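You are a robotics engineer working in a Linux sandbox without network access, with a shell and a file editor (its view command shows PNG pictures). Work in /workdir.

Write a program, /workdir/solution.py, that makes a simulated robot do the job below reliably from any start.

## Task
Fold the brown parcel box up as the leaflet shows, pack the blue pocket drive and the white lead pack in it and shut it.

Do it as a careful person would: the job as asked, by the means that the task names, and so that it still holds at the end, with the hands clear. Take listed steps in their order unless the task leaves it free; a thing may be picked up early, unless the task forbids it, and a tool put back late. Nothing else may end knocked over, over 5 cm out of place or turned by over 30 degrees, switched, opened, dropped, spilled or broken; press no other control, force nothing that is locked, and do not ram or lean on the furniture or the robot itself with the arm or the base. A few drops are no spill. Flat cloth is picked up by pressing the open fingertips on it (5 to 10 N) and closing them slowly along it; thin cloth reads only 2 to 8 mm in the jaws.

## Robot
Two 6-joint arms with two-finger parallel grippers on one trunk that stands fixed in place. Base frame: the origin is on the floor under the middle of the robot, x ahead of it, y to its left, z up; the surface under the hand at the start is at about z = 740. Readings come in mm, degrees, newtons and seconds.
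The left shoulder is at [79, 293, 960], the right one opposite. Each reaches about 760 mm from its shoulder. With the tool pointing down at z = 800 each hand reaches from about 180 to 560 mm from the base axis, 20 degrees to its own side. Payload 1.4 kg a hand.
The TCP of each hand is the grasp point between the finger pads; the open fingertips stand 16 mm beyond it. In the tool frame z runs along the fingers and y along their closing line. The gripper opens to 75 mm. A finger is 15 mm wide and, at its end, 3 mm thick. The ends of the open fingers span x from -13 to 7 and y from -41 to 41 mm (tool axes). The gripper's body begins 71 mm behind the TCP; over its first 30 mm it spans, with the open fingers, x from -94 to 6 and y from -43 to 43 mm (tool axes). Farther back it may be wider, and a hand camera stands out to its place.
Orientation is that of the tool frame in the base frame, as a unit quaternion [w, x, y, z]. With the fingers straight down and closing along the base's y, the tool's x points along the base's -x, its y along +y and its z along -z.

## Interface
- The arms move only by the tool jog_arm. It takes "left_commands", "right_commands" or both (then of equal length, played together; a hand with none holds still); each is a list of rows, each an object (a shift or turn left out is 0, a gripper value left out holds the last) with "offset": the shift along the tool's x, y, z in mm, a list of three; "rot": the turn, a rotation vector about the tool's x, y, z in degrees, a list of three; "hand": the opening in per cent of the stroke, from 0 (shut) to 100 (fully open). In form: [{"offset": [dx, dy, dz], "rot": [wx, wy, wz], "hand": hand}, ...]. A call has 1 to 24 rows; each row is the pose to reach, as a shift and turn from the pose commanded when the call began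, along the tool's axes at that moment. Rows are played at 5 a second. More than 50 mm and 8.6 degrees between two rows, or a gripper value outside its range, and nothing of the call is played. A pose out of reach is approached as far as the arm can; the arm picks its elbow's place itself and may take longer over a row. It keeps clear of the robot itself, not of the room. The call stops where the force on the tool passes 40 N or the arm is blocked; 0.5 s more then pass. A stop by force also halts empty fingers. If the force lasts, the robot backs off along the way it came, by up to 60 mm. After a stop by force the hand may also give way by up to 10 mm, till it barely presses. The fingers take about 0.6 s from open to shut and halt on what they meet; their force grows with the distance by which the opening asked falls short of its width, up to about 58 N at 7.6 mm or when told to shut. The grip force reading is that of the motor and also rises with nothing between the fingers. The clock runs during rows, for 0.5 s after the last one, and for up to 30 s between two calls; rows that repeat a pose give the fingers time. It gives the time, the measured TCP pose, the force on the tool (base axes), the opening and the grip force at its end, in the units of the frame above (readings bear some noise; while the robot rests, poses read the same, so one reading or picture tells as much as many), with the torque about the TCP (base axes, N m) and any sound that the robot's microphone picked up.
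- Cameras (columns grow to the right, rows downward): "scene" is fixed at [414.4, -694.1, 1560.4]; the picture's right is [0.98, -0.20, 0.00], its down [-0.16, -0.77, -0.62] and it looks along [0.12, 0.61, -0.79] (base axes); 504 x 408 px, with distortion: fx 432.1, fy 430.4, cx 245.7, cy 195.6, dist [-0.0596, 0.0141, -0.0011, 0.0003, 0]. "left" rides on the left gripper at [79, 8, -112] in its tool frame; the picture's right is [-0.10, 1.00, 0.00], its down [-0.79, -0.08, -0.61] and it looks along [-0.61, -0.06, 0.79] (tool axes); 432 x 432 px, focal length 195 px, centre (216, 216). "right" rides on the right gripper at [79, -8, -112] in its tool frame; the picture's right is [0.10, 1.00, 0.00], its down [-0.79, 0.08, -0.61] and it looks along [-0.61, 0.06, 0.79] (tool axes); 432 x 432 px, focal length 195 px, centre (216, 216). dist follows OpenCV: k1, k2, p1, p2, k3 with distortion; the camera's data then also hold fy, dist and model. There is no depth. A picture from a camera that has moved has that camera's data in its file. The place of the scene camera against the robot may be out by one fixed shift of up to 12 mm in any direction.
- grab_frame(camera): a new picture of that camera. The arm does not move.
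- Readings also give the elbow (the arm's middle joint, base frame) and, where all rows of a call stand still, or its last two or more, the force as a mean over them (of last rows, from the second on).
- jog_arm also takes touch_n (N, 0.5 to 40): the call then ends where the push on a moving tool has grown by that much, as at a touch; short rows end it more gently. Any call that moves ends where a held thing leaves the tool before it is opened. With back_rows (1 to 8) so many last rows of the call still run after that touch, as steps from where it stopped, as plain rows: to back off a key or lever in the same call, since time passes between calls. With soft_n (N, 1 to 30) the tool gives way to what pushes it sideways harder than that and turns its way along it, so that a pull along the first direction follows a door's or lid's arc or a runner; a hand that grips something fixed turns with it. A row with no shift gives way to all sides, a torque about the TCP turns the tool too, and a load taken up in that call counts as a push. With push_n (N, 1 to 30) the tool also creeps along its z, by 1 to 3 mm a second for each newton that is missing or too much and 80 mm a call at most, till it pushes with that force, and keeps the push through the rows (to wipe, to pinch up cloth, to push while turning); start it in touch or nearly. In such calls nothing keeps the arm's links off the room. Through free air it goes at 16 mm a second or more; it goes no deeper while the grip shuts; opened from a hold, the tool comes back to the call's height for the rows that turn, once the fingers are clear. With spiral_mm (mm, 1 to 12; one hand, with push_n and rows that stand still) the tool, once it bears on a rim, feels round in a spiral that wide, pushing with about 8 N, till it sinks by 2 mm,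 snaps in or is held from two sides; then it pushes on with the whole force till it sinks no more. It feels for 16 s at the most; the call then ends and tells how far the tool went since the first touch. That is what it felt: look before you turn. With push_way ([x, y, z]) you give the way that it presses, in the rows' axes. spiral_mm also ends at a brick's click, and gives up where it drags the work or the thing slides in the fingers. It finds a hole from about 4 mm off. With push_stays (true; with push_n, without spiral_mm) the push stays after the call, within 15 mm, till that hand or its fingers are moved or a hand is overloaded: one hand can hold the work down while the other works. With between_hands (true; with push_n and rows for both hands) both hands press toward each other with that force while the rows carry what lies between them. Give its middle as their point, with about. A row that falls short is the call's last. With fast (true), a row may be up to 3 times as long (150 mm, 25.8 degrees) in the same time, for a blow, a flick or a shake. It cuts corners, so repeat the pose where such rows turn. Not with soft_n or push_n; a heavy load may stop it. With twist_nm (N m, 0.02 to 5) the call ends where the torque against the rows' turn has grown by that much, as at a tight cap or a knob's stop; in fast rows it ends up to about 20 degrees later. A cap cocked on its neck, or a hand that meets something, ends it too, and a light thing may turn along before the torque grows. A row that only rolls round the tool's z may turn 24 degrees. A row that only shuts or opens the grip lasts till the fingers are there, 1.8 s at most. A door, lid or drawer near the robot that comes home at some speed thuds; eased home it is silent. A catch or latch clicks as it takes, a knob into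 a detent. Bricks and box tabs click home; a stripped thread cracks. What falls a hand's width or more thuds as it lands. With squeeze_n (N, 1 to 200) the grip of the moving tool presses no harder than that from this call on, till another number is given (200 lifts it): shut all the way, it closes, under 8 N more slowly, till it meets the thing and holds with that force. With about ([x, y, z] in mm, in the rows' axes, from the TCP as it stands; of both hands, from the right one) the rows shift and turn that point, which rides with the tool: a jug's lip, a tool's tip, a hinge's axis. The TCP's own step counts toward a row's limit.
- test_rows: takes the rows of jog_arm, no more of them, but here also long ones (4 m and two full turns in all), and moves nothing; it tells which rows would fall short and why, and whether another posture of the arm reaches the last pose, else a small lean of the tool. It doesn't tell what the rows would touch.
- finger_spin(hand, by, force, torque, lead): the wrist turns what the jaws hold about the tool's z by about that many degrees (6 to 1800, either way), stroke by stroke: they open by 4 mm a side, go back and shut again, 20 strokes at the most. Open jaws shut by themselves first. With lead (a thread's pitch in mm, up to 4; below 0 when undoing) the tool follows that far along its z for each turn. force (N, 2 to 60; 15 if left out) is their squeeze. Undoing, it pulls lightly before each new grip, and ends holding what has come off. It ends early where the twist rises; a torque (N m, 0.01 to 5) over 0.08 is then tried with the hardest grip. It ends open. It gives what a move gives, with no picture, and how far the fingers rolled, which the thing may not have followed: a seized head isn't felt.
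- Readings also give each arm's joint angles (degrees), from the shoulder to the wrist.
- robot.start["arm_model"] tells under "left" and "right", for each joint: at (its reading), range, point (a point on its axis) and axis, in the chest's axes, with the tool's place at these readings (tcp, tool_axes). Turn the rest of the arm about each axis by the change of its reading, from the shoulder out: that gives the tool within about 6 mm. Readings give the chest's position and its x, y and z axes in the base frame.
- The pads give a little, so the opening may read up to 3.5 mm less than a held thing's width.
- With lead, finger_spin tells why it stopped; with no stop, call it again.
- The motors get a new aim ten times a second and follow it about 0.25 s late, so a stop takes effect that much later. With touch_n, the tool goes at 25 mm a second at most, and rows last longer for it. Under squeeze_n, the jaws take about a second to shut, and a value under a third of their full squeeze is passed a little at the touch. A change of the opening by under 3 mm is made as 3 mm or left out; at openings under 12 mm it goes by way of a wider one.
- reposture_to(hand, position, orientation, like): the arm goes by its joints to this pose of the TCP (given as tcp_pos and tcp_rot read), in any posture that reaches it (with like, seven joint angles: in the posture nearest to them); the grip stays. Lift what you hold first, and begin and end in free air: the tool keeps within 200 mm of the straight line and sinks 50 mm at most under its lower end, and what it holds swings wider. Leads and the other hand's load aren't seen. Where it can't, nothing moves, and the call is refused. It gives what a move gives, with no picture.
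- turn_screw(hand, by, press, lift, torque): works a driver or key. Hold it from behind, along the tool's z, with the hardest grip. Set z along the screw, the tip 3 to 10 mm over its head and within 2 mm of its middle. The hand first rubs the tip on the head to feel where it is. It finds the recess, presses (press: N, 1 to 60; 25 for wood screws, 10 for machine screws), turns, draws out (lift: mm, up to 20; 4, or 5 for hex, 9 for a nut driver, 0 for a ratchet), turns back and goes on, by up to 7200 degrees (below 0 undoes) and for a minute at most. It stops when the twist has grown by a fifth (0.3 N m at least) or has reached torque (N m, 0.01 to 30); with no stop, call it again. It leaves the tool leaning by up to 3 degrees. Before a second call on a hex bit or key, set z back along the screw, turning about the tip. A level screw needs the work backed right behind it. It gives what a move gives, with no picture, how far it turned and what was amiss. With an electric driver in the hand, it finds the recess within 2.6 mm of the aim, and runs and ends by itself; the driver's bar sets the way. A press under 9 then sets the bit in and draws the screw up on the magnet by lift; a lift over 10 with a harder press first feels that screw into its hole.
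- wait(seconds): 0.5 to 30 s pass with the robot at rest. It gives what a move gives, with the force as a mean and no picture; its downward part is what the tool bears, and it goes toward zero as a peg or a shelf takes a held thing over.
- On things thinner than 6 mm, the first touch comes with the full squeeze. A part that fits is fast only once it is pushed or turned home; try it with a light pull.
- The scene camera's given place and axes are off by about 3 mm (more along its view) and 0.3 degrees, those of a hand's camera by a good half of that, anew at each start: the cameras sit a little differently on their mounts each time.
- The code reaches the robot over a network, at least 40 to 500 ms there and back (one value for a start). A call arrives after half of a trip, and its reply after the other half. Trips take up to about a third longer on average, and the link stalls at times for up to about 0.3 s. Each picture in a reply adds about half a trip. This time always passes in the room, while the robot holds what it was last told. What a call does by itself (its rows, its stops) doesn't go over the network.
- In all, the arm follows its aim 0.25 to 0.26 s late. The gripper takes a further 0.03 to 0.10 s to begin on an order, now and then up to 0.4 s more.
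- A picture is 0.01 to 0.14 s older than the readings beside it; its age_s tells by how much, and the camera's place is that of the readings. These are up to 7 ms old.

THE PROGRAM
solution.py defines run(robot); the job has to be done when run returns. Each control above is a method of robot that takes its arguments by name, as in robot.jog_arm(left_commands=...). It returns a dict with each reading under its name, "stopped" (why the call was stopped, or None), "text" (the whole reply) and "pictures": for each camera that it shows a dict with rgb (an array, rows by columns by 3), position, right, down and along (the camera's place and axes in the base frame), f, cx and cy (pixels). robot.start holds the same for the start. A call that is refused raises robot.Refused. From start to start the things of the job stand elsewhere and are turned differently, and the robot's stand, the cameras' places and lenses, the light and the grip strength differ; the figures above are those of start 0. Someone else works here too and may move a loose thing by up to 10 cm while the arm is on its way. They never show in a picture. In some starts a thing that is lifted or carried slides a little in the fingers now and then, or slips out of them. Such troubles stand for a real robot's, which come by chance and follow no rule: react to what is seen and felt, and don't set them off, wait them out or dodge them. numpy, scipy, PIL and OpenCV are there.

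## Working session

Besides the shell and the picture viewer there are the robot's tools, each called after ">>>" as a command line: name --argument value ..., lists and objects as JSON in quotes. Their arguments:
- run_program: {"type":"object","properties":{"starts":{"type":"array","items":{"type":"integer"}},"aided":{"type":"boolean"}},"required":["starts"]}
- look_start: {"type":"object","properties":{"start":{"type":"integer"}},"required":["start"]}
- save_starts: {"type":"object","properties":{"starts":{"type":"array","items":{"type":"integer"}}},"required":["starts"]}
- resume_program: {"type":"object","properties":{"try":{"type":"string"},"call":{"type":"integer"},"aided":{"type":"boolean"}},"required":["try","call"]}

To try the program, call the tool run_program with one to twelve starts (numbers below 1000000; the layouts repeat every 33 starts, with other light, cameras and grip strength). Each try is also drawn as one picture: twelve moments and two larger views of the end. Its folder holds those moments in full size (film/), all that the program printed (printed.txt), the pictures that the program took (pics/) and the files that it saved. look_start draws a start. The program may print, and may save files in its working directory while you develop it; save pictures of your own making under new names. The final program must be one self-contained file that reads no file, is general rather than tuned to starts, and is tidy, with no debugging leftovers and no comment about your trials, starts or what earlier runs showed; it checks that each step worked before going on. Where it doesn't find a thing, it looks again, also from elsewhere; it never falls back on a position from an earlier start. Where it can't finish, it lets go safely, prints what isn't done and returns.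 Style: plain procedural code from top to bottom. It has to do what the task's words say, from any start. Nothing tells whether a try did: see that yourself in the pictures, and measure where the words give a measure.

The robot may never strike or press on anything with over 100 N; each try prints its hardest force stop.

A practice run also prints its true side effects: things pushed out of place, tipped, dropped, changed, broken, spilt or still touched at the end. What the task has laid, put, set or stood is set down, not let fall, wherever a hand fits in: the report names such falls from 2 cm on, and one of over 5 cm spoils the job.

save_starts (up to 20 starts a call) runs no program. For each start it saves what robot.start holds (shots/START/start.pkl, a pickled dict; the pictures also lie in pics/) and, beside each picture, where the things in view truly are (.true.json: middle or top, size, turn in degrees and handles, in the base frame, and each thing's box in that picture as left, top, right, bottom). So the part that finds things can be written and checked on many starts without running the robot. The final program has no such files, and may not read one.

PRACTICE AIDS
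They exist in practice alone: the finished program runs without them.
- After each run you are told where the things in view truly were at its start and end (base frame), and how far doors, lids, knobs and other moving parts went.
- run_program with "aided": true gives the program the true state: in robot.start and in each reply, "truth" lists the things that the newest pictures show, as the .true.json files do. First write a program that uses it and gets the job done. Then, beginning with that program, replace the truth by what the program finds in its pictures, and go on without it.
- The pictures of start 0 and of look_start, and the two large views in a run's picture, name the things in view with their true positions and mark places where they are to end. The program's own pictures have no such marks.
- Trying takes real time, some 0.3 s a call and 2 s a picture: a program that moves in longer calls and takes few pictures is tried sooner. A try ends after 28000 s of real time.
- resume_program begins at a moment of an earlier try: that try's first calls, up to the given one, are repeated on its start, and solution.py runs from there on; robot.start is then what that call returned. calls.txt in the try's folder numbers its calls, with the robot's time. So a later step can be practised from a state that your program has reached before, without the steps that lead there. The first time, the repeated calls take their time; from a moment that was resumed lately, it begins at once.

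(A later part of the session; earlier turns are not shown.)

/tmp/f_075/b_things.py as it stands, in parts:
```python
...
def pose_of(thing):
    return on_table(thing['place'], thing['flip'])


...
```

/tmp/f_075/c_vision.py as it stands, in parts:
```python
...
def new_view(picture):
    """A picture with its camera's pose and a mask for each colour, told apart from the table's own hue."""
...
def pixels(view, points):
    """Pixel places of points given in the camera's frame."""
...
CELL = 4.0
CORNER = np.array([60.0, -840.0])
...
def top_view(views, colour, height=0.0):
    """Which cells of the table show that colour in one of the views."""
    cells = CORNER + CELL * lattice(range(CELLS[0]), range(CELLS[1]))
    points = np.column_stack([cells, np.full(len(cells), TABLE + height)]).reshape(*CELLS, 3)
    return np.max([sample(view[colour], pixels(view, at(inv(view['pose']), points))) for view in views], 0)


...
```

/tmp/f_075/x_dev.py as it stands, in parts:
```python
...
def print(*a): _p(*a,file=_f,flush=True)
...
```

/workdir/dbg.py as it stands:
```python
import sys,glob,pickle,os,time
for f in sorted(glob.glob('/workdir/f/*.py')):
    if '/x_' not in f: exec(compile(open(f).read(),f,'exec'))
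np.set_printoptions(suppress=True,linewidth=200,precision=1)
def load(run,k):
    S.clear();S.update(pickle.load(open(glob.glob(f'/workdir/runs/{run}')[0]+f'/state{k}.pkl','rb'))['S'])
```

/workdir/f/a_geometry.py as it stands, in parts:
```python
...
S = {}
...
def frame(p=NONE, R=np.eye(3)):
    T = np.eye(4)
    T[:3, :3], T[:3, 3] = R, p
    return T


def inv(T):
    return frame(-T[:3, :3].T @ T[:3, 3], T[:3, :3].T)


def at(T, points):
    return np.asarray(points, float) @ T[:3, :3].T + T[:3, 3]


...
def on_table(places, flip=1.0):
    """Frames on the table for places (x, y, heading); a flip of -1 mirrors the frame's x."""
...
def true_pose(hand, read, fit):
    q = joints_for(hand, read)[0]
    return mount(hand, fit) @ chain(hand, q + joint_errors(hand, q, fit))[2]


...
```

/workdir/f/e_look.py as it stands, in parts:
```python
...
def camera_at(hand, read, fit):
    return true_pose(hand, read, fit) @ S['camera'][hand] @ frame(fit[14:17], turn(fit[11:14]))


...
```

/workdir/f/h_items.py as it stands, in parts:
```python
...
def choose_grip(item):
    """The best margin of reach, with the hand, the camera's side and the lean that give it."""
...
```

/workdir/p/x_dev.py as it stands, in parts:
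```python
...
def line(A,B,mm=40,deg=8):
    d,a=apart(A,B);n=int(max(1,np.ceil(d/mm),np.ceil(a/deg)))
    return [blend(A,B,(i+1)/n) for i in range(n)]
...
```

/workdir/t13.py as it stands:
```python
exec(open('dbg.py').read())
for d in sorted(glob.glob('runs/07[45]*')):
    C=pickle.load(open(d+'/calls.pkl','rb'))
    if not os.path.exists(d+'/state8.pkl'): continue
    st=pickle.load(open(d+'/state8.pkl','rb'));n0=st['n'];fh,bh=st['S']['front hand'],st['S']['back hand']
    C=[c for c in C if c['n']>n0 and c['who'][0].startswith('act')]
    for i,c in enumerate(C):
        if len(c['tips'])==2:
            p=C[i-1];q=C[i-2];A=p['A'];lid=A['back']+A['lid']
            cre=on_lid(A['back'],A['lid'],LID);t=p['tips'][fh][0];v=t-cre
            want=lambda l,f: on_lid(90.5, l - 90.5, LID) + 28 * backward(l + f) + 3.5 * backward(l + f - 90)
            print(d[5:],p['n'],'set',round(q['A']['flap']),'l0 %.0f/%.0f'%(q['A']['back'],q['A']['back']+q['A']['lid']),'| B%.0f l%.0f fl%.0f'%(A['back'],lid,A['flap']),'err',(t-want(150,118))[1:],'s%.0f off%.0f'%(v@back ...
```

```bash
cd /workdir; python3 so2.py 076 | cut -c1-420 | grep -v '^Shutting the lid: ' | head -70; grep -h spoil runs/076*/out.txt | tr '\n' ' '
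```

```text
## 076_start34
|1@49,t108  |2@58,t136  |3@220,t533  |4@311,t693 !372 lock click, click']  |5@390,t863 
457 t1017 LOOK FAILED [516 -24 150] err [ 0.8 -1.7 -0.3]
 497[480,-48,161]E7 w+=89(91); 513[480,-46,161]E7 w-=57(47);  |6@521,t1171  |7@549,t1226  |8@597,t1323 
spoil True
625 t1389 LOOK FAILED [444 -11 180] err [-2.2  0.8 -0.4] L=91(46)
645 t1436 LOOK FAILED [446 -12 180] err [-0.7  0.3  0.4] L=91(51)
665 t1482 LOOK FAILED [445 -11 180] err [-0.9  1.1  0.4] L=91(51)
685 t1529 LOOK FAILED [445 -11 179] err [-1.3  2.1  0.1] L=91(51)
FAILED Shutting the lid did not work B51 be+:89 be-:88 fl43 F89 fe+:90 fe-:90 I90 L51 s+:90 s-:89 T89 w+:91 w-:90
## 076_start46
|1@49,t125  |2@49,t125 
170 t423 LOOK FAILED [372 -96 180] err [-59.9  -1.6  -0.9]
  |3@247,t620  |4@329,t788 !373 lock click, click']  |5@388,t928  |6@495,t1180  |7@511,t1216  |8@535,t1270 
spoil False
END t 1330.0 B88 be+:92 be-:92 fl90 F90 fe+:90 fe-:90 I97 L89 s+:89 s-:89 T82 w+:90 w-:91 {'brown': array([ 380.,  -60., -179.,    1.,    0.]), 'blue ': array([346., -59.,  91.,  11.,   0.]), 'white': array([416., -64.,  91.,  13.
## 076_start47
|1@49,t121  |2@49,t121  |3@158,t400  |4@230,t537 !264 lock click, click']  |5@280,t649 !306 act row 4 (right): 40N  |6@373,t853  |7@390,t889  |8@424,t966 
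spoil True
442 t1017 LOOK FAILED [365 -62 174] err [-0.4  1.2  0.3] L=91(47)
 !457 act row 5 (right): the force on the tool passed its limit 
 !458 back_off row 2 (right): the force on the tool passed its limit !460 back_off row 3 (right): the force on the tool passed its limit 
473 t1091 LOOK FAILED [364 -62 174] err [7.1 9.9 2.3] L=91(49)
 !487 act row 5 (right): the force on the tool passed its limit 
 !488 back_off row 2 (right): the force on the tool passed its limit 
502 t1162 LOOK FAILED [356 -70 171] err [3.7 6.6 0.7] L=91(50)
 !517 act row 5 (right): the force on the tool passed its limit 
 !518 back_off row 3 (right): the force on the tool passed its limit 
533 t1234 LOOK FAILED [350 -76 171] err [4.1 7.8 0.4] L=91(52)
FAILED Shutting the lid did not work B50 be+:89 be-:88 fl54 F89 fe+:90 fe-:90 I94 L52 s+:90 s-:89 T85 w+:90 w-:91
## 076_start49
|1@48,t106  |2@58,t134  |3@230,t587  |4@349,t817 
FAILED Lifting the front did not work be+:90 be-:92 fe+:98 fe-:92 s+:77 s-:83
## 076_start50
|1@49,t110  |2@49,t110 !102 act right out of reach, approached as far as the arm can: row 9 (row  |3@159,t363  |4@241,t515 !281 lock row 12 (left): 40N !312 front_press click, click']  |5@318,t682 !324 act row 16 (right): 40N  |6@415,t886  |7@431,t918  |8@457,t975 
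spoil True
475 t1024 LOOK FAILED [379 -56 180] err [-0.4  1.  -0.1] L=91(46)
 !490 act row 10 (right): the force on the tool passed its limi 
 !491 back_off row 2 (right): the force on the tool passed its limit 
507 t1100 LOOK FAILED [379 -58 180] err [ 2.1 -0.7 -1.1] L=91(46)
 !522 act row 10 (right): the force on the tool passed its limi 
 !523 back_off row 2 (right): the force on the tool passed its limit 
539 t1172 LOOK FAILED [377 -60 181] err [ 2.9 -0.8 -0.5] L=91(50)
559 t1219 LOOK FAILED [375 -59 181] err [ 0.3 -0.7 -0.4] L=91(51)
FAILED Shutting the lid did not work B52 be+:89 be-:89 fl51 F89 fe+:90 fe-:90 I92 L51 s+:89 s-:89 T87 w+:90 w-:91
## 076_start54
|1@50,t126 
Setting the lead pack aside: the lead pack is not rightly in the fingers.
 !78 take row 3 (left): 40N !88 take row 2 (left): 40N !98 take row 2 (left): 40N !108 take row 3 (left): 40N 
FAILED Setting the pocket drive aside did not work
## 076_start60
|1@51,t107  |2@51,t107  |3@252,t588  |4@335,t734 !367 lock click, click']  |5@382,t835  |6@472,t1027  |7@490,t1062  |8@525,t1134 
spoil True
553 t1203 LOOK FAILED [381 -97 174] err [-1.2  1.2  0.2] L=91(47)
 !568 act row 5 (right): the force on the tool passed its limit 
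 !569 back_off row 2 (right): the force on the tool passed its limit 
583 t1276 LOOK FAILED [383 -97 174] err [4.8 5.2 0.2] L=91(49)
 !596 act row 5 (right): the force on the tool passed its limit 
 !597 back_off row 3 (right): the force on the tool passed its limit !599 back_off row 3 (right): the force on the tool passed its limit 
612 t1343 LOOK FAILED [ 379 -101  173] err [8.7 8.  3.6] L=91(50)
 !627 act row 5 (right): the force on the tool passed its limit 
 !628 back_off row 3 (right): the force on the tool passed its limit 
643 t1415 LOOK FAILED [ 371 -109  170] err [5.7 4.7 0.2] L=91(52)
FAILED Shutting the lid did not work B50 be+:89 be-:88 fl53 F89 fe+:90 fe-:90 I93 L52 s+:90 s-:89 T86 w+:90 w-:91
## 076_start61
|1@49,t110  |2@49,t110  |3@159,t355  |4@239,t497 !284 lock click, click'] 
290 t609 LOOK FAILED [397 -88 179] err [-11.1   3.9 -53. ]
  |5@321,t672  |6@402,t837  |7@418,t870  |8@443,t925 
spoil False
END t 979.3 B87 be+:89 be-:89 fl87 F89 fe+:90 fe-:90 I88 L92 s+:90 s-:89 T91 w+:89 w-:90 {'brown': array([ 400.,  -81., -178.,    1.,    0.]), 'blue ': array([367., -80.,  92.,  11.,   0.]), 'white': array([436., -80., -88.,  13.,
spoil True spoil False spoil True spoil True spoil True spoil False spoil True spoil False spoil True 
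```

```bash
cd /workdir; sed -i "s/runs\/07\[45\]\*/runs\/076*/" t13.py; python3 t13.py | cut -c1-170
```

```text
076_start34 617 set 47 l0 90/147 | B90 l149 fl70 err [-16.8   8. ] s32 off-3 F [-1.  1.] | B90 l167 fl72 err [-15.5   6. ] end [50.0, 45.7, 44.0]
076_start34 637 set 47 l0 87/161 | B88 l166 fl47 err [6.6 6.4] s-23 off7 F [ 0. -0.] | B90 l175 fl47 err [ 7.6 15.9] end [51.1, 50.6, 44.7]
076_start34 657 set 47 l0 86/162 | B86 l169 fl46 err [6.6 5.1] s-27 off11 F [ 0. -1.] | B90 l175 fl46 err [ 8.4 14.4] end [51.3, 51.0, 43.1]
076_start34 677 set 49 l0 86/162 | B87 l172 fl46 err [6.2 5.2] s-35 off15 F [-0.  0.] | B90 l175 fl46 err [ 7.7 14.6] end [51.3, 51.3, 43.0]
076_start46 545 set 56 l0 91/148 | B90 l148 fl111 err [4.  4.8] s27 off-2 F [-3.  2.] | B89 l165 fl114 err [ 3.6 10.9] end [87.5, 88.8, 90.1]
076_start47 434 set 46 l0 91/148 | B90 l150 fl74 err [-16.3   7.6] s30 off-1 F [-2.  2.] | B90 l169 fl70 err [-16.6   6.7] end [50.0, 46.9, 42.5]
076_start47 454 set 46 l0 91/160 | B90 l175 fl45 err [6.1 4.8] s-43 off17 F [-1.  1.] | B91 l176 fl45 err [ 7.9 13.9] end [49.5, 49.3, 55.8]
076_start47 484 set 56 l0 91/156 | B90 l176 fl41 err [5.5 6.2] s-43 off22 F [-0.  0.] | B91 l176 fl41 err [ 7.3 13.6] end [49.7, 50.1, 50.4]
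076_start47 514 set 59 l0 90/160 | B90 l176 fl42 err [6.5 3.9] s-43 off19 F [-1.  1.] | B91 l176 fl42 err [ 6.9 13. ] end [90.8, 85.1, 41.3]
076_start50 467 set 53 l0 91/148 | B90 l149 fl75 err [-14.3  10.6] s29 off-1 F [-1.  2.] | B90 l168 fl74 err [-13.9   9.8] end [50.1, 46.0, 51.6]
076_start50 487 set 52 l0 91/153 | B91 l142 fl116 err [6.4 6.3] s41 off2 F [-2.  1.] | B91 l153 fl102 err [ 7.6 15.4] end [49.2, 45.6, 60.3]
076_start50 519 set 60 l0 91/160 | B91 l161 fl60 err [4.8 5.5] s-12 off-5 F [-1.  1.] | B91 l174 fl52 err [ 6.8 14.4] end [51.4, 49.8, 51.8]
076_start50 551 set 63 l0 90/156 | B89 l169 fl63 err [5.7 6.3] s-32 off2 F [0. 2.] | B91 l175 fl51 err [ 6.  14.4] end [51.6, 51.1, 51.4]
076_start60 545 set 46 l0 90/149 | B90 l150 fl69 err [-15.9   7.9] s28 off-3 F [-2.  1.] | B90 l168 fl67 err [-16.2   7.7] end [50.1, 46.7, 42.3]
076_start60 565 set 45 l0 90/160 | B90 l176 fl44 err [6.1 6.2] s-44 off19 F [-1.  2.] | B91 l176 fl44 err [ 7.5 14.2] end [49.4, 49.0, 54.2]
076_start60 593 set 56 l0 90/159 | B90 l175 fl48 err [6.1 4.5] s-43 off15 F [ 1. -1.] | B91 l175 fl45 err [ 6.9 13.7] end [49.8, 50.2, 53.0]
076_start60 624 set 58 l0 90/160 | B90 l175 fl47 err [5.7 5.9] s-43 off17 F [-1.  2.] | B91 l176 fl43 err [ 7.5 14.5] end [90.8, 85.1, 41.7]
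076_start61 453 set 44 l0 90/148 | B84 l152 fl96 err [2.8 3.8] s20 off-3 F [-6.  2.] | B87 l171 fl92 err [ 4.4 10.1] end [87.4, 92.5, 87.1]
076_start62 519 set 45 l0 91/149 | B90 l150 fl70 err [-16.    6.5] s30 off-3 F [-2.  1.] | B88 l168 fl66 err [-15.3   6.1] end [50.1, 47.1, 39.5]
076_start62 539 set 44 l0 90/159 | B90 l167 fl45 err [6.3 6.4] s-27 off8 F [-1.  2.] | B91 l176 fl45 err [ 8.7 14.6] end [49.5, 49.2, 51.3]
076_start62 567 set 56 l0 90/160 | B89 l174 fl47 err [6.9 6.7] s-41 off16 F [-1.  1.] | B91 l176 fl42 err [ 9.6 14.4] end [50.4, 52.1, 51.6]
076_start62 597 set 59 l0 90/160 | B89 l175 fl44 err [7.9 4.2] s-42 off17 F [-2.  1.] | B91 l176 fl40 err [ 8.4 13.3] end [90.7, 85.6, 39.0]
076_start63 492 set 48 l0 91/143 | B91 l143 fl57 err [ 1.2 -0.2] s27 off-36 F [-5. -1.] | B91 l156 fl66 err [-0.4  5. ] end [49.3, 43.7, 44.7]
076_start63 512 set 48 l0 91/156 | B91 l168 fl49 err [5.4 6.2] s-29 off8 F [1. 1.] | B91 l175 fl47 err [ 6.5 13.8] end [50.9, 50.6, 44.6]
076_start63 531 set 56 l0 90/156 | B89 l174 fl53 err [6.3 6.8] s-42 off12 F [-1.  1.] | B90 l175 fl45 err [ 6.4 14.6] end [50.8, 51.2, 44.6]
076_start63 550 set 56 l0 90/160 | B89 l174 fl52 err [5.4 6.7] s-41 off13 F [-0.  1.] | B90 l175 fl46 err [ 6.5 14.8] end [51.3, 51.2, 44.6]
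076_start65 461 set 45 l0 91/149 | B90 l150 fl70 err [-17.7   7.8] s29 off-1 F [-2.  1.] | B89 l169 fl69 err [-15.2   7.5] end [50.4, 47.4, 41.7]
076_start65 481 set 46 l0 90/159 | B90 l164 fl47 err [6.4 6.6] s-21 off3 F [-1.  0.] | B91 l175 fl47 err [ 7.1 13.7] end [49.7, 49.8, 53.9]
076_start65 510 set 60 l0 90/160 | B90 l173 fl51 err [4.7 4.5] s-38 off11 F [-1.  1.] | B91 l176 fl42 err [ 5.1 11. ] end [52.3, 52.2, 41.7]
076_start65 531 set 50 l0 87/160 | B87 l175 fl44 err [5.2 6.9] s-40 off21 F [0. 0.] | B91 l176 fl40 err [ 6.5 13. ] end [52.4, 53.1, 41.7]
```

```bash
cd /workdir; python3 so2.py 076 | cut -c1-420 | grep -v '^Shutting the lid: ' | tail -n +71 | grep -v "L=91\|back_off row\|act row 5"; cat cl.py; python3 cl.py 076_start63 487 496 back lid flap
```

```text
## 076_start62
|1@50,t116  |2@50,t116 !86 act row 16 (right): 40N  |3@192,t468  |4@275,t621 !362 lock click, click']  |5@377,t848  |6@460,t1030  |7@476,t1065  |8@499,t1116 
spoil True
 !542 act row 7 (right): the force on the tool passed its limit 
 !570 act row 6 (right): the force on the tool passed its limit 
FAILED Shutting the lid did not work B50 be+:89 be-:89 fl52 F89 fe+:90 fe-:90 I95 L52 s+:89 s-:89 T84 w+:89 w-:90
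## 076_start63
|1@52,t118 !63 travel row 4 (left): the arm was blocked (forearm on somethi 
Setting the pocket drive aside: stopped in row 4 (left hand): the arm was blocked (forearm on something outside); the commanded pose is now the measured one.
  |2@73,t170  |3@193,t466  |4@274,t608 !301 lock row 14 (left): the force on the tool passed its limit 
Locking the front wall: stopped in row 14 (left hand): the force on the tool passed its limit at 54 N (the readings are from after the stop); the commanded pose is now the measured one.
spoil False
FAILED Shutting the lid did not work B51 be+:89 be-:88 fl45 F89 fe+:90 fe-:90 I90 L51 s+:90 s-:89 T89 w+:90 w-:90
## 076_start64
|1@50,t112  |2@50,t112  |3@191,t419  |4@272,t561 
FAILED Lifting the front did not work be+:93 be-:92 fe+:91 fe-:92 s+:82 s-:82
## 076_start65
|1@49,t140  |2@49,t140 !71 act row 16 (right): 40N !128 act row 7 (right): 40N  |3@202,t569  |4@283,t748 !314 lock click, click']  |5@329,t868  |6@408,t1077  |7@424,t1117  |8@451,t1188 
spoil True
 !484 act row 8 (right): the force on the tool passed its limit 
FAILED Shutting the lid did not work B52 be+:88 be-:89 fl42 F89 fe+:90 fe-:90 I92 L53 s+:89 s-:89 T87 w+:89 w-:91
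# cl.py RUNPREFIX n0 n1 : list calls
import sys,glob,pickle,numpy as np
np.set_printoptions(suppress=True,linewidth=220,precision=0)
d=(glob.glob(f"runs/{sys.argv[1]}") or glob.glob(f"runs/{sys.argv[1]}*"))[0];C=pickle.load(open(d+'/calls.pkl','rb'));a,b=int(sys.argv[2]),int(sys.argv[3]);keys=sys.argv[4:] 
def v(x): return '('+','.join(f'{t:.0f}' for t in x)+')'
for c in C:
    if a<=c['n']<=b:
        print(c['n'],'t%.0f'%c['t'],'<'.join(c['who'][:2]),' '.join(f"{h[0]} tip{v(t[0])} F{v(t[1])} g{t[2]:.0f}/{t[3]:.0f}" for h,t in c['tips'].items()),' '.join(f"{k}={c['A'].get(k,0):.0f}" for k in keys),v(c['P']['brown parcel box']) if 'brown parcel box' in c['P'] else '',*c['odd'])
487 t1065 travel:640<go_to:645 l tip(-1,-79,94) F(0,-0,2) g14/0 back=29 lid=-0 flap=48 (376,-16,-174,1,0)
488 t1067 act:1598<shut_lid:1601 l tip(1,-76,50) F(1,-11,28) g13/0 back=29 lid=-0 flap=48 (376,-17,-175,1,0)
489 t1072 travel:640<go_to:645 r tip(-2,349,150) F(3,-3,1) g0/40 back=29 lid=-0 flap=48 (376,-17,-175,1,0)
490 t1078 act:1598<shut_lid:1601 r tip(-1,89,147) F(6,-0,1) g0/40 back=85 lid=7 flap=48 (376,-18,-175,1,0)
491 t1082 act:1598<shut_lid:1601 r tip(-1,55,69) F(-1,7,13) g75/0 back=91 lid=53 flap=48 (376,-18,-175,1,0)
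492 t1087 act:1598<shut_lid:1601 l tip(-1,-55,99) F(1,-5,-1) g0/18 back=91 lid=52 flap=57 (376,-17,-175,1,0)
493 t1090 act:1598<shut_lid:1601 l tip(-1,-64,57) F(2,-6,-2) g0/18 r tip(1,50,60) F(0,9,20) g75/0 back=91 lid=65 flap=66 (375,-16,-175,1,0)
494 t1091 act:1598<shut_lid:1601 l tip(-1,-150,99) F(0,0,-1) g0/18 back=91 lid=75 flap=44 (375,-16,-175,1,0)
495 t1095 act:1598<shut_lid:1601 r tip(-1,157,138) F(0,-0,-1) g75/0 back=50 lid=44 flap=45 (375,-15,-174,1,0)
496 t1096 rise:664<view_from:728 l tip(-1,-150,109) F(-1,-0,-1) g0/18 back=50 lid=44 flap=45 (375,-15,-174,1,0)
```

View /workdir/runs/076_start54/film.png

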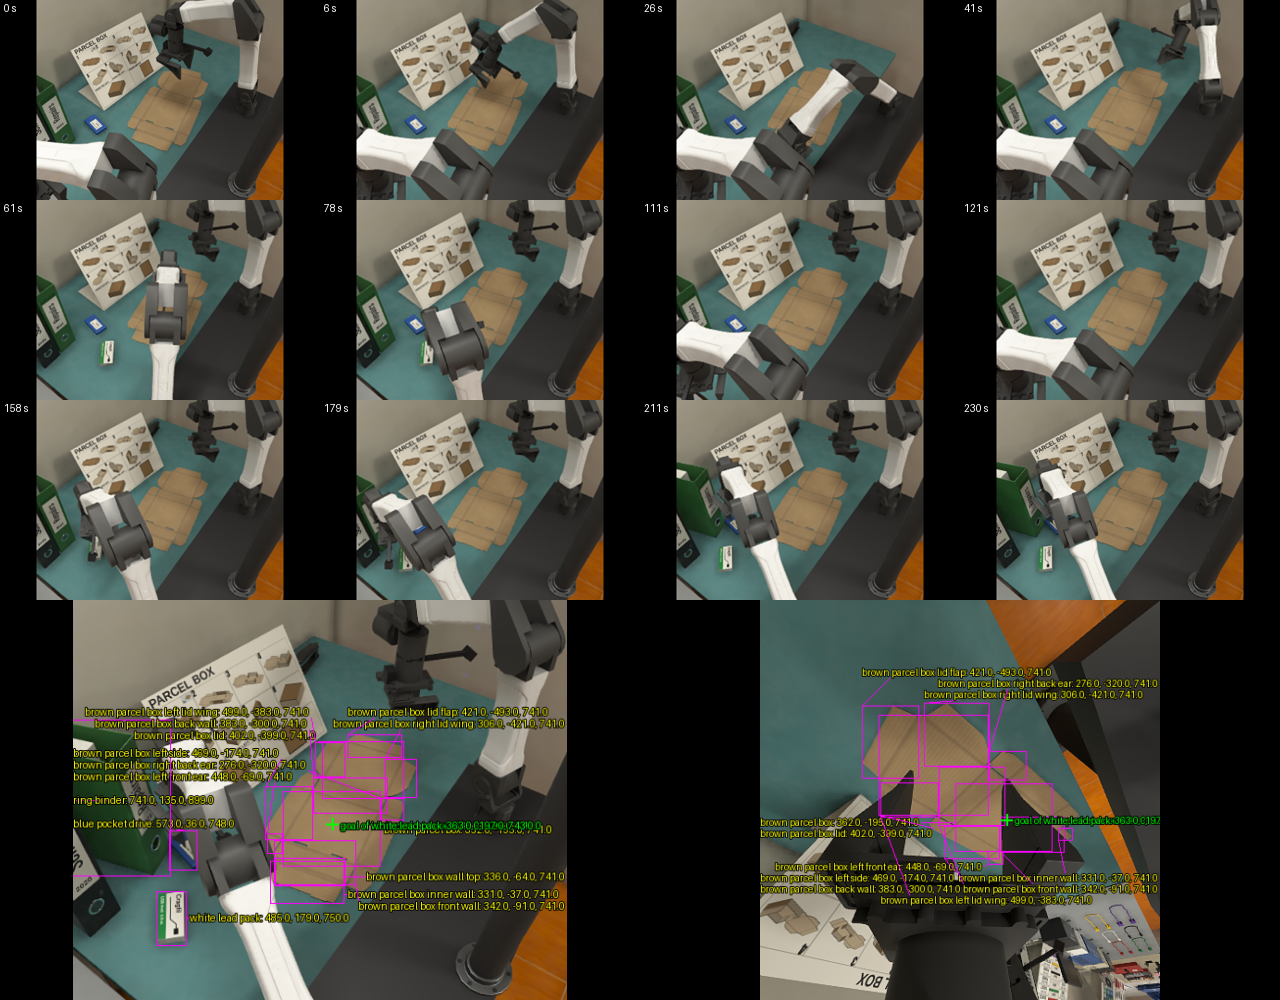

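```bash
cd /workdir; cat > t16.py <<'E'
exec(open('dbg.py').read())
r=sys.argv[1];load(r,1)
for it in S['items']: print(it['name'],it['place'],choose_grip(it))
C=pickle.load(open(f'runs/{r}/calls.pkl','rb'));B=pose_of(S['box'])
for c in C:
    if int(sys.argv[2])<=c['n']<=int(sys.argv[3]):
        print(c['n'],'<'.join(c['who'][:3]),*[f"{at(on_table(c['place'],S['box']['flip']),t[0]).round()} F{t[1].round()} g{t[2]:.0f}" for t in c['tips'].values()],*[f"{k[:5]}{v[:3].round()}" for k,v in c['P'].items() if k[:2] in('bl','wh','ri')],c['odd'] and c['odd'][0][:70])
for s in pickle.load(open(f'runs/{r}/shots.pkl','rb')):
    if int(sys.argv[2])<=s['n']<=int(sys.argv[3]): print(s['n'],s['cam'],np.round(s['pic']['position']),np.round(s['pic']['along'],2))
E
python3 t16.py 076_start54 50 82 | cut -c1-220
```

```text
lead pack [432. 116.  40.] (5, 'left', 1, 20)
pocket drive [572.  44.  75.] (5, 'left', 1, 28)
51 travel:640<park:676<take:1676 [ 299. -439.  929.] F[-2.  1.  1.] g75 blue [573.  36. -12.] white[435. 114. 129.] ring [728. 260. -90.] []
52 travel:640<take:1681<move_item:1720 [428. 121. 851.] F[ 2. -2. -0.] g75 blue [573.  36. -12.] white[435. 114. 129.] ring [731. 175. -90.] []
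53 take:1682<move_item:1720<act:1755 [429. 120. 828.] F[0. 1. 1.] g75 blue [573.  36. -12.] white[435. 114. 129.] ring [731. 175. -90.] []
55 take:1691<move_item:1720<act:1755 [430. 121. 757.] F[ 6. -3. 29.] g65 blue [573.  36. -12.] white[485. 126. 128.] ring [731. 175. -90.] []
56 take:1692<move_item:1720<act:1755 [451. 130. 759.] F[ 2. -5. 25.] g10 blue [573.  36. -12.] white[487. 124. 128.] ring [731. 175. -90.] []
57 back_off:688<set_aside:1757<clear_the_table:1822 [433. 117. 758.] F[ 7. -1. 28.] g66 blue [573.  36. -12.] white[488. 123. 128.] ring [731. 175. -90.] []
58 back_off:688<set_aside:1757<clear_the_table:1822 [428. 120. 826.] F[-1.  1. -2.] g75 blue [573.  36. -12.] white[489. 123. 128.] ring [731. 175. -90.] []
59 back_off:688<set_aside:1757<clear_the_table:1822 [429. 119. 849.] F[-0.  1. -2.] g75 blue [573.  36. -12.] white[489. 123. 128.] ring [731. 175. -90.] []
60 travel:640<take:1681<move_item:1720 [432. 118. 850.] F[ 3. -2. -0.] g75 blue [573.  36. -12.] white[489. 123. 128.] ring [731. 175. -90.] []
61 take:1682<move_item:1720<act:1755 [431. 119. 827.] F[-1.  1.  1.] g75 blue [573.  36. -12.] white[489. 123. 128.] ring [731. 175. -90.] []
63 rise:664<take:1680<move_item:1720 [431. 119. 849.] F[-1.  1. -3.] g75 blue [573.  36. -12.] white[489. 123. 128.] ring [731. 175. -90.] []
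64 travel:640<take:1681<move_item:1720 [486. 127. 850.] F[ 5. -4. -1.] g75 blue [573.  36. -12.] white[489. 123. 128.] ring [728. 260. -90.] []
65 take:1682<move_item:1720<act:1755 [486. 128. 829.] F[-0. -1.  2.] g75 blue [573.  36. -12.] white[489. 123. 128.] ring [728. 260. -90.] []
67 take:1691<move_item:1720<act:1755 [485. 129. 748.] F[0. 0. 0.] g66 blue [573.  36. -12.] white[489. 123. 128.] ring [731. 175. -90.] []
68 take:1692<move_item:1720<act:1755 [485. 128. 747.] F[ 2. -1. -1.] g49 blue [573.  36. -12.] white[489. 123. 128.] ring [731. 175. -90.] []
69 move_item:1726<act:1755<set_aside:1757 [481. 184. 764.] F[ 3.  0. -0.] g49 blue [573.  36. -12.] white[486. 179. 135.] ring [728. 260. -90.] []
70 move_item:1730<act:1755<set_aside:1757 [481. 184. 746.] F[ 2. -2.  2.] g49 blue [573.  36. -12.] white[485. 179. 135.] ring [728. 260. -90.] []
71 move_item:1733<act:1755<set_aside:1757 [481. 184. 830.] F[-0.  0. -1.] g57 blue [573.  36. -12.] white[485. 179. 135.] ring [728. 260. -90.] []
72 rise:664<take:1680<move_item:1720 [481. 184. 848.] F[ 1. -0. -2.] g57 blue [573.  36. -12.] white[485. 179. 135.] ring [728. 260. -90.] []
73 travel:640<take:1681<move_item:1720 [536.  57. 847.] F[22. -6.  9.] g74 blue [573.  36. -12.] white[485. 179. 135.] ring [728. 260. -90.] []
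74 anchor:616<travel:629<take:1681 blue [573.  36. -12.] white[485. 179. 135.] ring [728. 260. -90.] []
75 travel:640<take:1681<move_item:1720 [534.  58. 845.] F[18. -5.  6.] g74 blue [573.  36. -12.] white[485. 179. 135.] ring [728. 260. -90.] []
76 take:1682<move_item:1720<act:1755 [539.  53. 828.] F[22. -4. 12.] g74 blue [573.  36. -12.] white[485. 179. 135.] ring [728. 260. -90.] []
78 take:1691<move_item:1720<act:1755 [538.  50. 818.] F[-3.  4.  1.] g70 blue [573.  36. -12.] white[485. 179. 135.] ring [740. 139. -76.] stopped in row 3 (left hand): the force on the tool passed its limit a
79 back_off:688<set_aside:1757<clear_the_table:1822 [537.  48. 819.] F[10.  4.  3.] g74 blue [573.  36. -12.] white[485. 179. 135.] ring [740. 138. -75.] []
80 back_off:688<set_aside:1757<clear_the_table:1822 [534.  45. 834.] F[10. -0. -8.] g75 blue [573.  36. -12.] white[485. 179. 135.] ring [740. 138. -75.] []
81 rise:664<take:1680<move_item:1720 [532.  42. 849.] F[-3.  5. -0.] g75 blue [573.  36. -12.] white[485. 179. 135.] ring [740. 138. -75.] []
82 anchor:616<travel:629<take:1681 blue [573.  36. -12.] white[485. 179. 135.] ring [740. 138. -75.] []
50 right [ 424. -530. 1030.] [-0.   0.9 -0.5]
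54 left [357. 215. 920.] [ 0.5 -0.7 -0.5]
62 left [359. 215. 919.] [ 0.5 -0.7 -0.5]
66 left [415. 224. 920.] [ 0.5 -0.7 -0.5]
77 left [418.  82. 916.] [ 0.8 -0.2 -0.5]
```

```bash
cd /workdir; ls runs/076_start54/film; sed -n '68,80p' runs/076_start54/calls.txt | tr '\n' ';'; python3 - <<'E'
import cv2,glob,numpy as np,json
F=sorted(glob.glob('/workdir/runs/076_start54/film/*'))
ims=[cv2.imread(F[k]) for k in (8,9,10,11)];print(ims[0].shape)
cv2.imwrite('/workdir/v/sc.png',np.vstack([np.hstack(ims[:2]),np.hstack(ims[2:])]))
import pickle
for f in glob.glob('/workdir/shots/21/pics/*.true.json'):
    for t in json.load(open(f))['things']:
        if 'binder' in t['name'] or 'leaf' in t['name']: print(t)
E
```

```text
00_0s.png
01_6s.png
02_26s.png
03_41s.png
04_61s.png
05_78s.png
06_111s.png
07_121s.png
08_158s.png
09_179s.png
10_211s.png
11_230s.png
68 168.8 s jog_arm;69 171.7 s jog_arm;70 173.5 s jog_arm;71 176.0 s jog_arm;72 179.2 s jog_arm;73 181.6 s jog_arm;74 182.5 s reposture_to;75 183.9 s jog_arm;76 185.0 s jog_arm;77 185.2 s grab_frame;78 186.6 s jog_arm;79 187.7 s jog_arm;80 189.1 s jog_arm;(400, 640, 3)
```

View /workdir/v/sc.png

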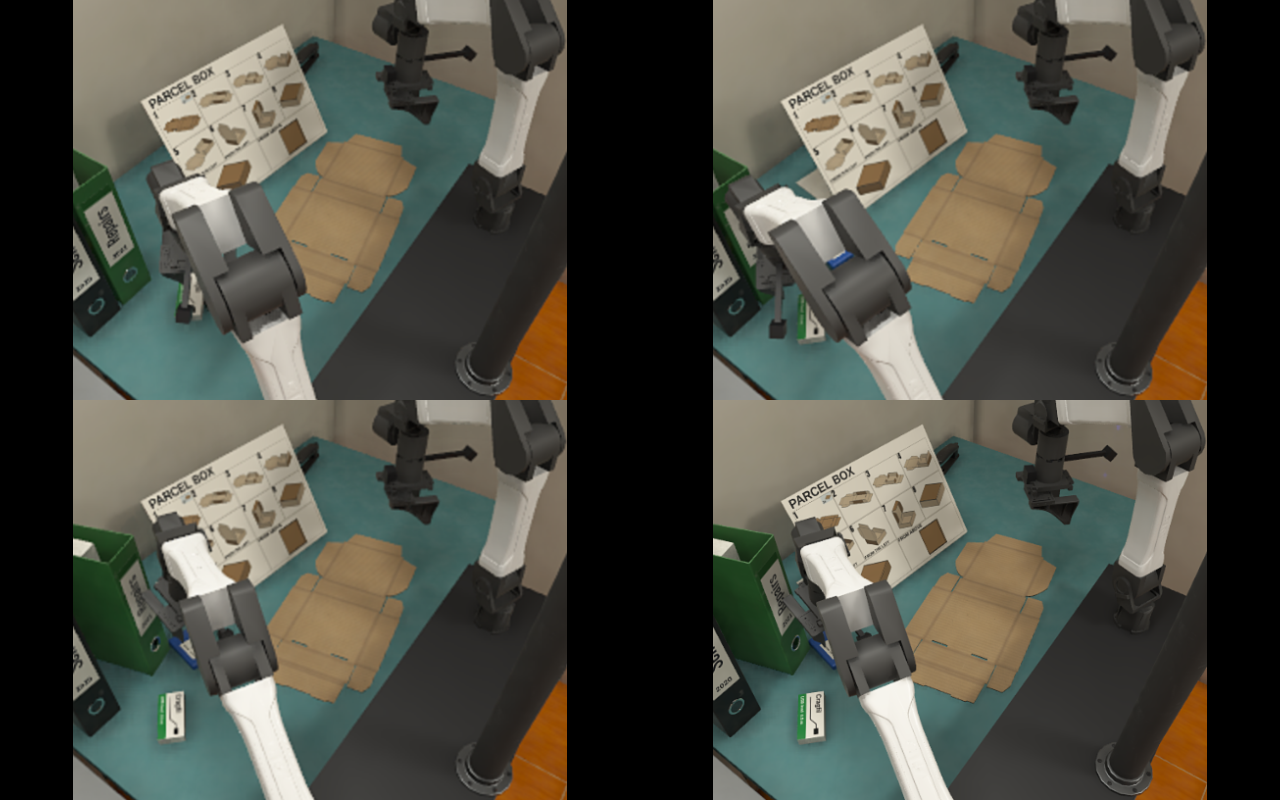

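```bash
cd /workdir; cat > t17.py <<'E'
exec(open('dbg.py').read())
out=[]
for r,n,h in [('076_start54',0,'right'),('076_start34',0,'left'),('076_start49',0,'left'),('076_start63',0,'right'),('076_start60',0,'left'),('076_start62',0,'right')]:
    load(r,1)
    import json
    j=json.load(open(f'runs/{r}/pics/000_{h}.json'));js=json.load(open(f'runs/{r}/pics/000_scene.json'))
    im=cv2.imread(f'runs/{r}/pics/000_scene.png')
    j=j.get('camera',j) if isinstance(j.get('camera'),dict) else j
    C=frame(j['position'],np.column_stack([j['right'],j['down'],j['along']]))
    T=true_pose(h,C@inv(S['camera'][h]),S['fit'][h])
    view={k:js[k] for k in('f','fy','cx','cy','dist') if k in js}
    P=lambda p:pixels(view,at(inv(S['camera']['scene']),at(T,p)))
    c=P([(-30,0,-90)])[0];k=3;w=75
    big=cv2.warpAffine(im,np.array([[k,0,-k*(c[0]-w)],[0,k,-k*(c[1]-w)]]),(2*w*k,2*w*k),flags=cv2.INTER_CUBIC)
    big=cv2.convertScaleAbs(big,alpha=1.8)
    def L(a,b,col):
        u=((P([a,b])-c+w)*k).astype(int);cv2.line(big,tuple(map(int,u[0])),tuple(map(int,u[1])),col,1)
    for z,col in((-105,(0,0,255)),):
        for a,b in[((-94,-100),(-94,100)),((6,-100),(6,100)),((-94,100),(6,100)),((-94,-100),(6,-100)),((-44,-100),(-44,100))]: L((*a,z),(*b,z),col)
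    L((0,-41,16),(0,41,16),(0,255,0));L((-44,0,-166),(79,0,-112),(255,255,0))
    out.append(big)
cv2.imwrite('v/sc.png',np.vstack([np.hstack(out[:3]),np.hstack(out[3:])]))
E
python3 t17.py
```

```text
(no output)
```

View /workdir/v/sc.png

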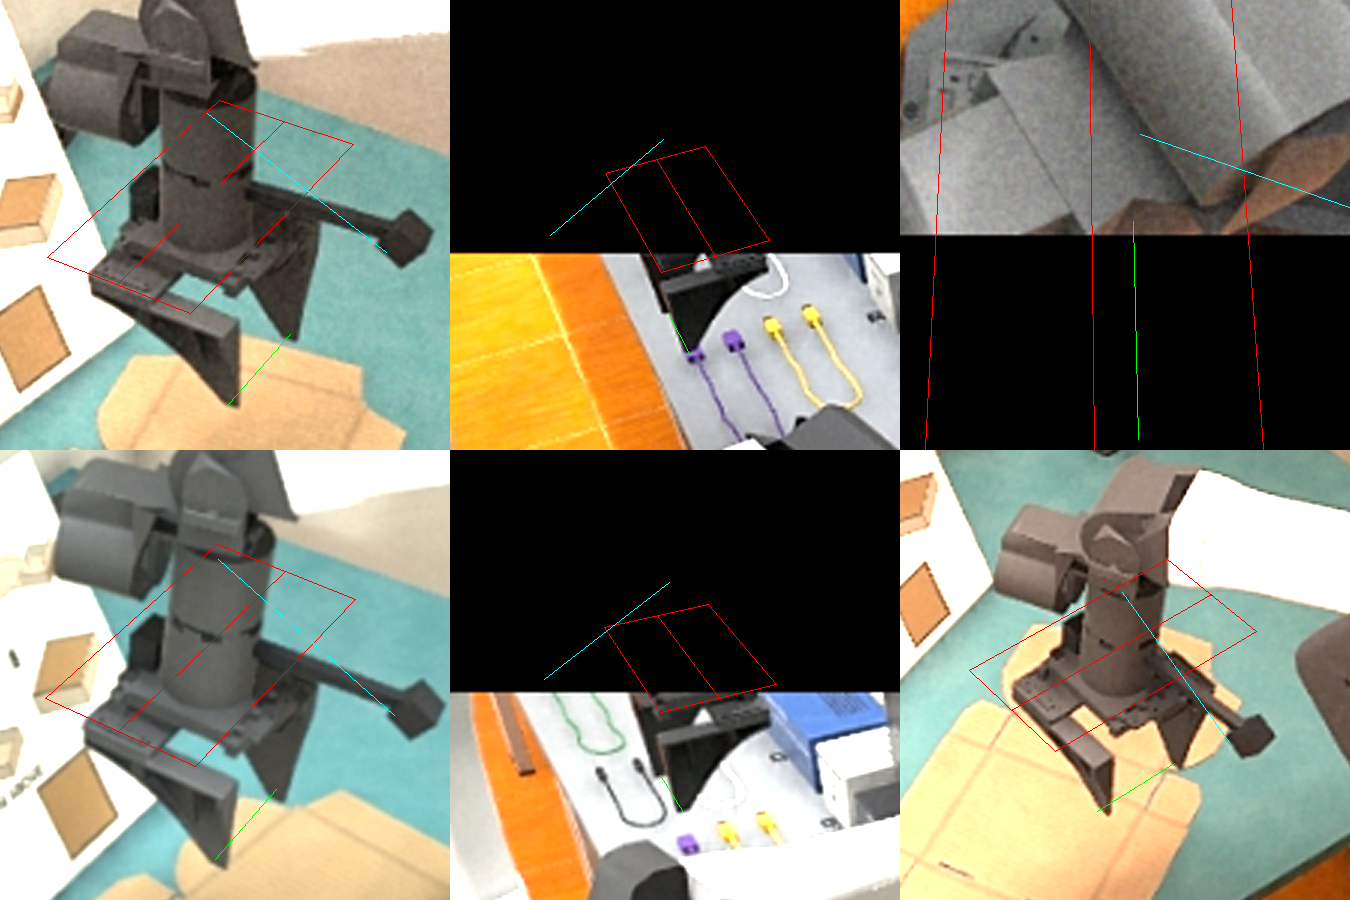

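```bash
cd /workdir; cat > t18.py <<'E'
exec(open('dbg.py').read())
out=[]
for r in sys.argv[1:]:
    load(r,1);sh=[s for s in pickle.load(open(f'runs/{r}/shots.pkl','rb')) if s['n']<=pickle.load(open(f'runs/{r}/state1.pkl','rb'))['n']]
    V=[]
    for s in sh[1:]:
        v=new_view(s['pic'])
        if s['cam']=='scene': v['pose']=S['camera']['scene']
        else: v['pose']=camera_at(s['cam'],v['pose']@inv(S['camera'][s['cam']]),S['fit'][s['cam']])
        V.append(v)
    T=np.array([top_view([v],'table')>.7 for v in V]);cnt=T.sum(0)
    im=np.zeros(cnt.shape+(3,),np.uint8);im[...,1]=np.minimum(cnt*45+60*(cnt>0),255);im[...,0]=(S['footing']>0)*120
    im=cv2.resize(im,None,fx=3,fy=3,interpolation=0)
    B={tuple(np.round(s['P']['ring binder'][:2],-1)):s['P']['ring binder'] for s in sh if 'ring binder' in s['P']}
    print(r,list(B.values()))
    for b in B.values():
        p=(np.array([[b[0]-143,b[1]-40],[b[0]+143,b[1]+40]])-CORNER)/CELL*3+1
        cv2.rectangle(im,tuple(map(int,p[0,::-1])),tuple(map(int,p[1,::-1])),(0,0,255),1)
    out.append(im[::-1,::-1][:450,:450])
cv2.imwrite('v/room.png',np.vstack([np.hstack(out[:3]),np.hstack(out[3:])]))
E
python3 t18.py 076_start54 076_start63 076_start34 076_start60 076_start62 076_start64
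```

```text
076_start54 [array([728., 260., -90., 159.,   0.]), array([731., 175., -90., 159.,   0.])]
076_start63 [array([728., 310., -90., 159.,   0.]), array([731., 225., -90., 159.,   0.])]
076_start34 []
076_start60 [array([781., 225., -90., 159.,   0.])]
076_start62 [array([831., 225., -90., 159.,   0.])]
076_start64 [array([781., 275., -90., 159.,   0.])]
```

View /workdir/v/room.png

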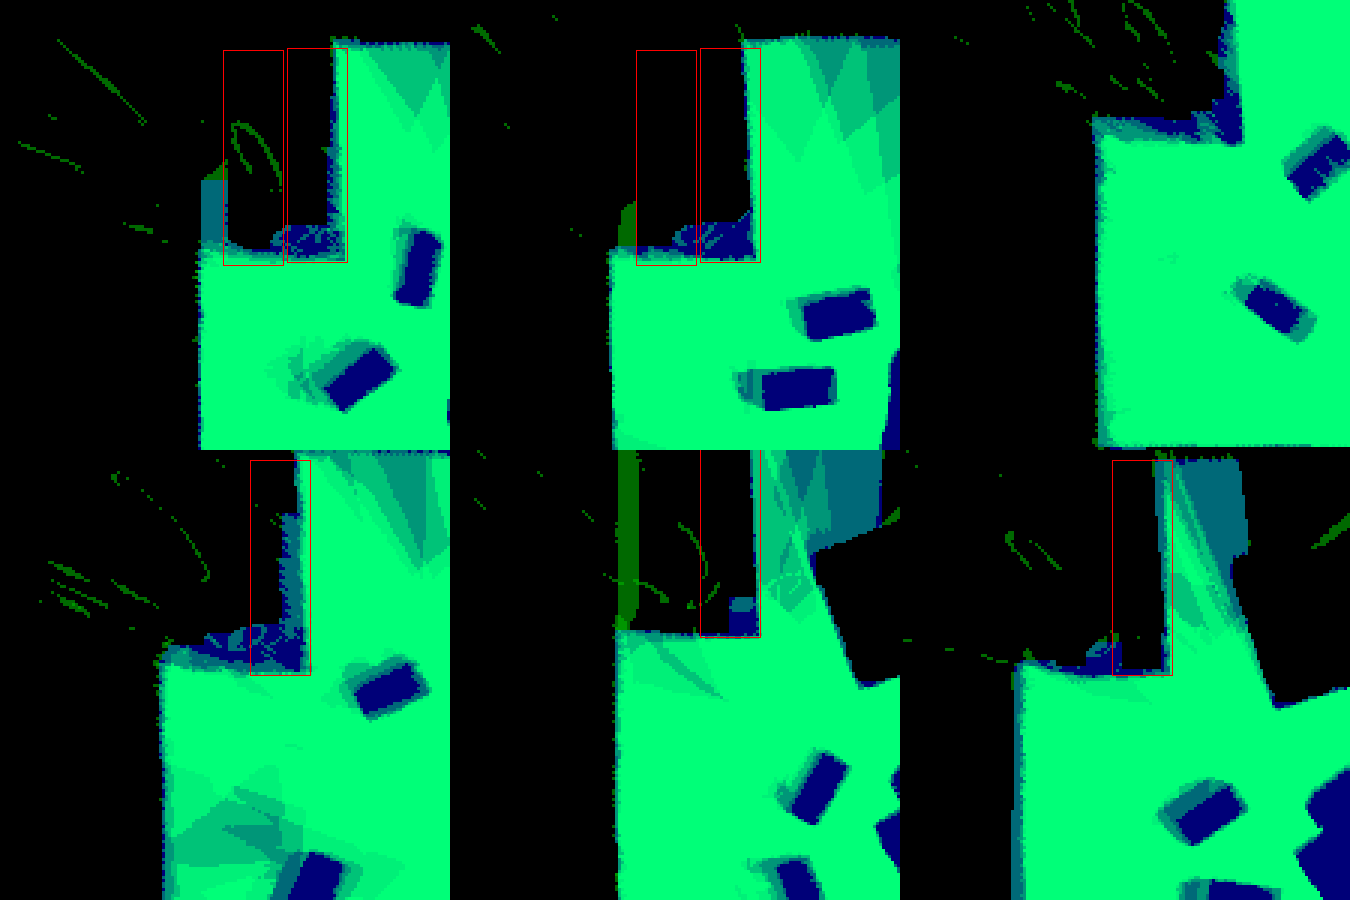

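```bash
cd /workdir; cat f/x_e7.py; cat > t19.py <<'E'
exec(open('dbg.py').read())
for d in sorted(glob.glob(f'runs/{sys.argv[1]}*')):
    C=[c for c in pickle.load(open(d+'/calls.pkl','rb')) if c['who'][0].startswith('lift')]
    if not C: continue
    print(d[5:],C[0]['place'].round())
    i=0;lines=sorted({c['who'][0] for c in C});row=''
    for c in C:
        k=lines.index(c['who'][0]);t=list(c['tips'].values())[0]
        if k==0 and row: print('  ',row);row=''
        if k: row+=f"{c['n']} ({t[0][1]:.0f},{t[0][2]:.1f}) F({t[1][1]:.0f},{t[1][2]:.0f}) {c['A']['front']:.0f}/{c['A']['top']:.0f}/{c['A']['inner']:.0f} dy{(c['P']['brown parcel box'][1]-C[0]['P']['brown parcel box'][1]):.0f} | "
    print('  ',row)
E
python3 t19.py 076
```

```text
def lift_trials():
    front,back=S['front hand'],S['back hand'];pin=hold_path(back,45,18)
    ready_for([front_needs()]);look_with_both(None,-160);make_room(front);hold(back,pin);res={}
    edge=on_front(0,0,0,INNER)
    for rep in range(2):
        for v,(lean,slow,force,pn,down) in dict(A=(8,0,5,4,4),B=(8,1,5.5,4,4),C=(8,1,5.5,0,4),D=(-4,1,5.5,4,4),E=(8,1,8,2,2)).items():
            def at_edge(point,inward=0.,down=0.): return across_touch(point-1.5*Z,lean,50,(0,inward,-down),-Y)
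            way=[at_edge(edge-8*Y+z*Z) for z in (30,20,5)]
            feel=[at_edge(edge-8*Y,0,down)]*5+[at_edge(edge,f,down) for f in (0,3,6,8,8,8,max(6,force))]
            up=[at_edge(on_front(a,0,0,INNER),force) for a in ((*np.linspace(-.6,2,10),3,5,6) if slow else (0,2,6))]
            go_to(front,way[0]);follow({front:way},25,0);follow({front:feel},**({'push_n':pn} if pn else {}))
            follow({front:up});res.setdefault(v,[]).append(round(TA()['front']+TA()['top']/2+TA()['inner']/2))
            follow({front:[beside(up[-1],(0,-8,-4)),way[1]]})
    print('LIFTS',res);let_go(back,pin)
def fold_front_():
    try: lift_trials()
    except Failed as e: print('trials failed',e);back_off()
    fold_front()
STEPS[4]=fold_front_
076_start34 [438. -10. 180.]
   320 (-155,1.8) F(-3,7) 0/0/0 dy0 | 321 (-123,109.4) F(2,-1) 0/-0/-0 dy0 | 
   333 (-154,1.5) F(-6,5) 0/-0/-0 dy1 | 334 (-126,105.4) F(-0,-2) 0/-0/-0 dy1 | 
   346 (-154,1.6) F(-5,6) 0/-0/-0 dy1 | 347 (-125,105.0) F(2,-0) 30/1/1 dy1 | 
076_start46 [387. -87. 179.]
   338 (-156,1.4) F(-4,7) 0/-0/-0 dy0 | 339 (-124,105.9) F(2,0) 0/-0/-0 dy0 | 
   351 (-155,1.5) F(-2,7) 1/-0/-0 dy0 | 352 (-124,107.0) F(-2,-1) 30/1/1 dy0 | 
076_start47 [ 377. -110.  179.]
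   239 (-156,3.0) F(-4,6) 0/-0/-0 dy0 | 240 (-125,107.4) F(-4,-0) 31/1/1 dy-1 | 
076_start49 [465.  -2. 185.]
   358 (-155,2.6) F(-5,5) 0/-0/0 dy0 | 359 (-123,107.9) F(2,-0) 0/-0/-0 dy0 | 
   371 (-155,2.5) F(-4,6) 0/-0/-0 dy0 | 372 (-124,107.4) F(1,-0) 0/-0/-0 dy0 | 
   384 (-154,2.4) F(-5,6) 0/-0/-0 dy0 | 385 (-124,106.1) F(1,0) 0/-0/-0 dy0 | 
   397 (-155,2.1) F(-3,7) 0/-0/-0 dy0 | 398 (-124,105.4) F(1,-2) 0/-0/-0 dy0 | 
   410 (-154,2.3) F(-6,7) 0/-0/-0 dy0 | 411 (-124,104.4) F(2,-0) 0/-0/-0 dy0 | 
   424 (-154,2.7) F(-4,6) 0/-0/-0 dy0 | 425 (-124,105.6) F(1,-0) 0/-0/-0 dy-1 | 
076_start50 [389. -85. 179.]
   250 (-157,2.6) F(-5,6) 0/-0/-0 dy0 | 251 (-122,109.0) F(3,-1) 0/0/0 dy0 | 
   263 (-156,2.8) F(-9,6) 0/0/0 dy0 | 264 (-125,106.3) F(1,-1) 31/1/1 dy-1 | 
076_start60 [ 401. -102.  185.]
   344 (-156,1.6) F(-7,4) 0/-0/-0 dy0 | 345 (-121,106.8) F(-2,-1) 32/1/1 dy0 | 
076_start61 [396. -88. 179.]
   248 (-155,3.9) F(-5,7) 0/-0/-0 dy-1 | 249 (-123,109.8) F(5,-0) 0/0/0 dy-1 | 
   261 (-154,3.8) F(-5,7) 0/0/0 dy-1 | 262 (-125,105.7) F(-0,-1) 30/1/1 dy-1 | 
076_start62 [ 386. -133.  180.]
   284 (-156,1.4) F(-2,8) 0/0/0 dy0 | 285 (-124,106.4) F(3,-0) 0/-0/-0 dy0 | 
   297 (-155,1.7) F(-1,5) 0/-0/-0 dy0 | 298 (-123,102.9) F(3,0) 0/-0/-0 dy0 | 
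   311 (-155,1.4) F(-8,6) 0/-0/-0 dy0 | 312 (-123,104.2) F(2,0) 0/-0/-0 dy0 | 
   325 (-155,1.4) F(-7,6) 0/-0/-0 dy-1 | 326 (-122,103.3) F(3,0) 0/-0/-0 dy-1 | 
   339 (-155,1.5) F(-3,8) 1/-0/-0 dy-1 | 340 (-125,104.5) F(3,-1) 32/1/1 dy-1 | 
076_start63 [382.  36. 174.]
   283 (-157,4.1) F(-4,6) 0/-0/-0 dy0 | 284 (-127,108.2) F(-0,-2) 27/0/0 dy0 | 
076_start64 [ 380. -134.  179.]
   281 (-155,2.9) F(-4,8) 0/-0/-0 dy0 | 282 (-123,108.7) F(3,1) 0/-0/-0 dy0 | 
   294 (-155,3.0) F(-3,8) 0/-0/-0 dy-1 | 295 (-124,107.7) F(3,-0) 0/-0/-0 dy-1 | 
   307 (-155,3.4) F(-3,6) 0/-0/-0 dy-1 | 308 (-124,105.6) F(-0,-1) 0/-0/-0 dy-1 | 
   320 (-155,3.0) F(-3,7) 0/-0/-0 dy-1 | 321 (-123,106.2) F(3,-1) 0/-0/-0 dy-1 | 
   333 (-155,2.8) F(-4,8) 0/-0/-0 dy-1 | 334 (-124,105.4) F(3,-1) 0/-0/-0 dy-1 | 
   346 (-155,3.0) F(-2,8) 0/-0/-0 dy-1 | 347 (-124,105.0) F(4,-0) 0/-0/-0 dy-1 | 
076_start65 [391. -86. 179.]
   292 (-156,3.0) F(-6,6) 0/-0/-0 dy0 | 293 (-124,105.7) F(2,-0) 31/1/1 dy0 | 
```

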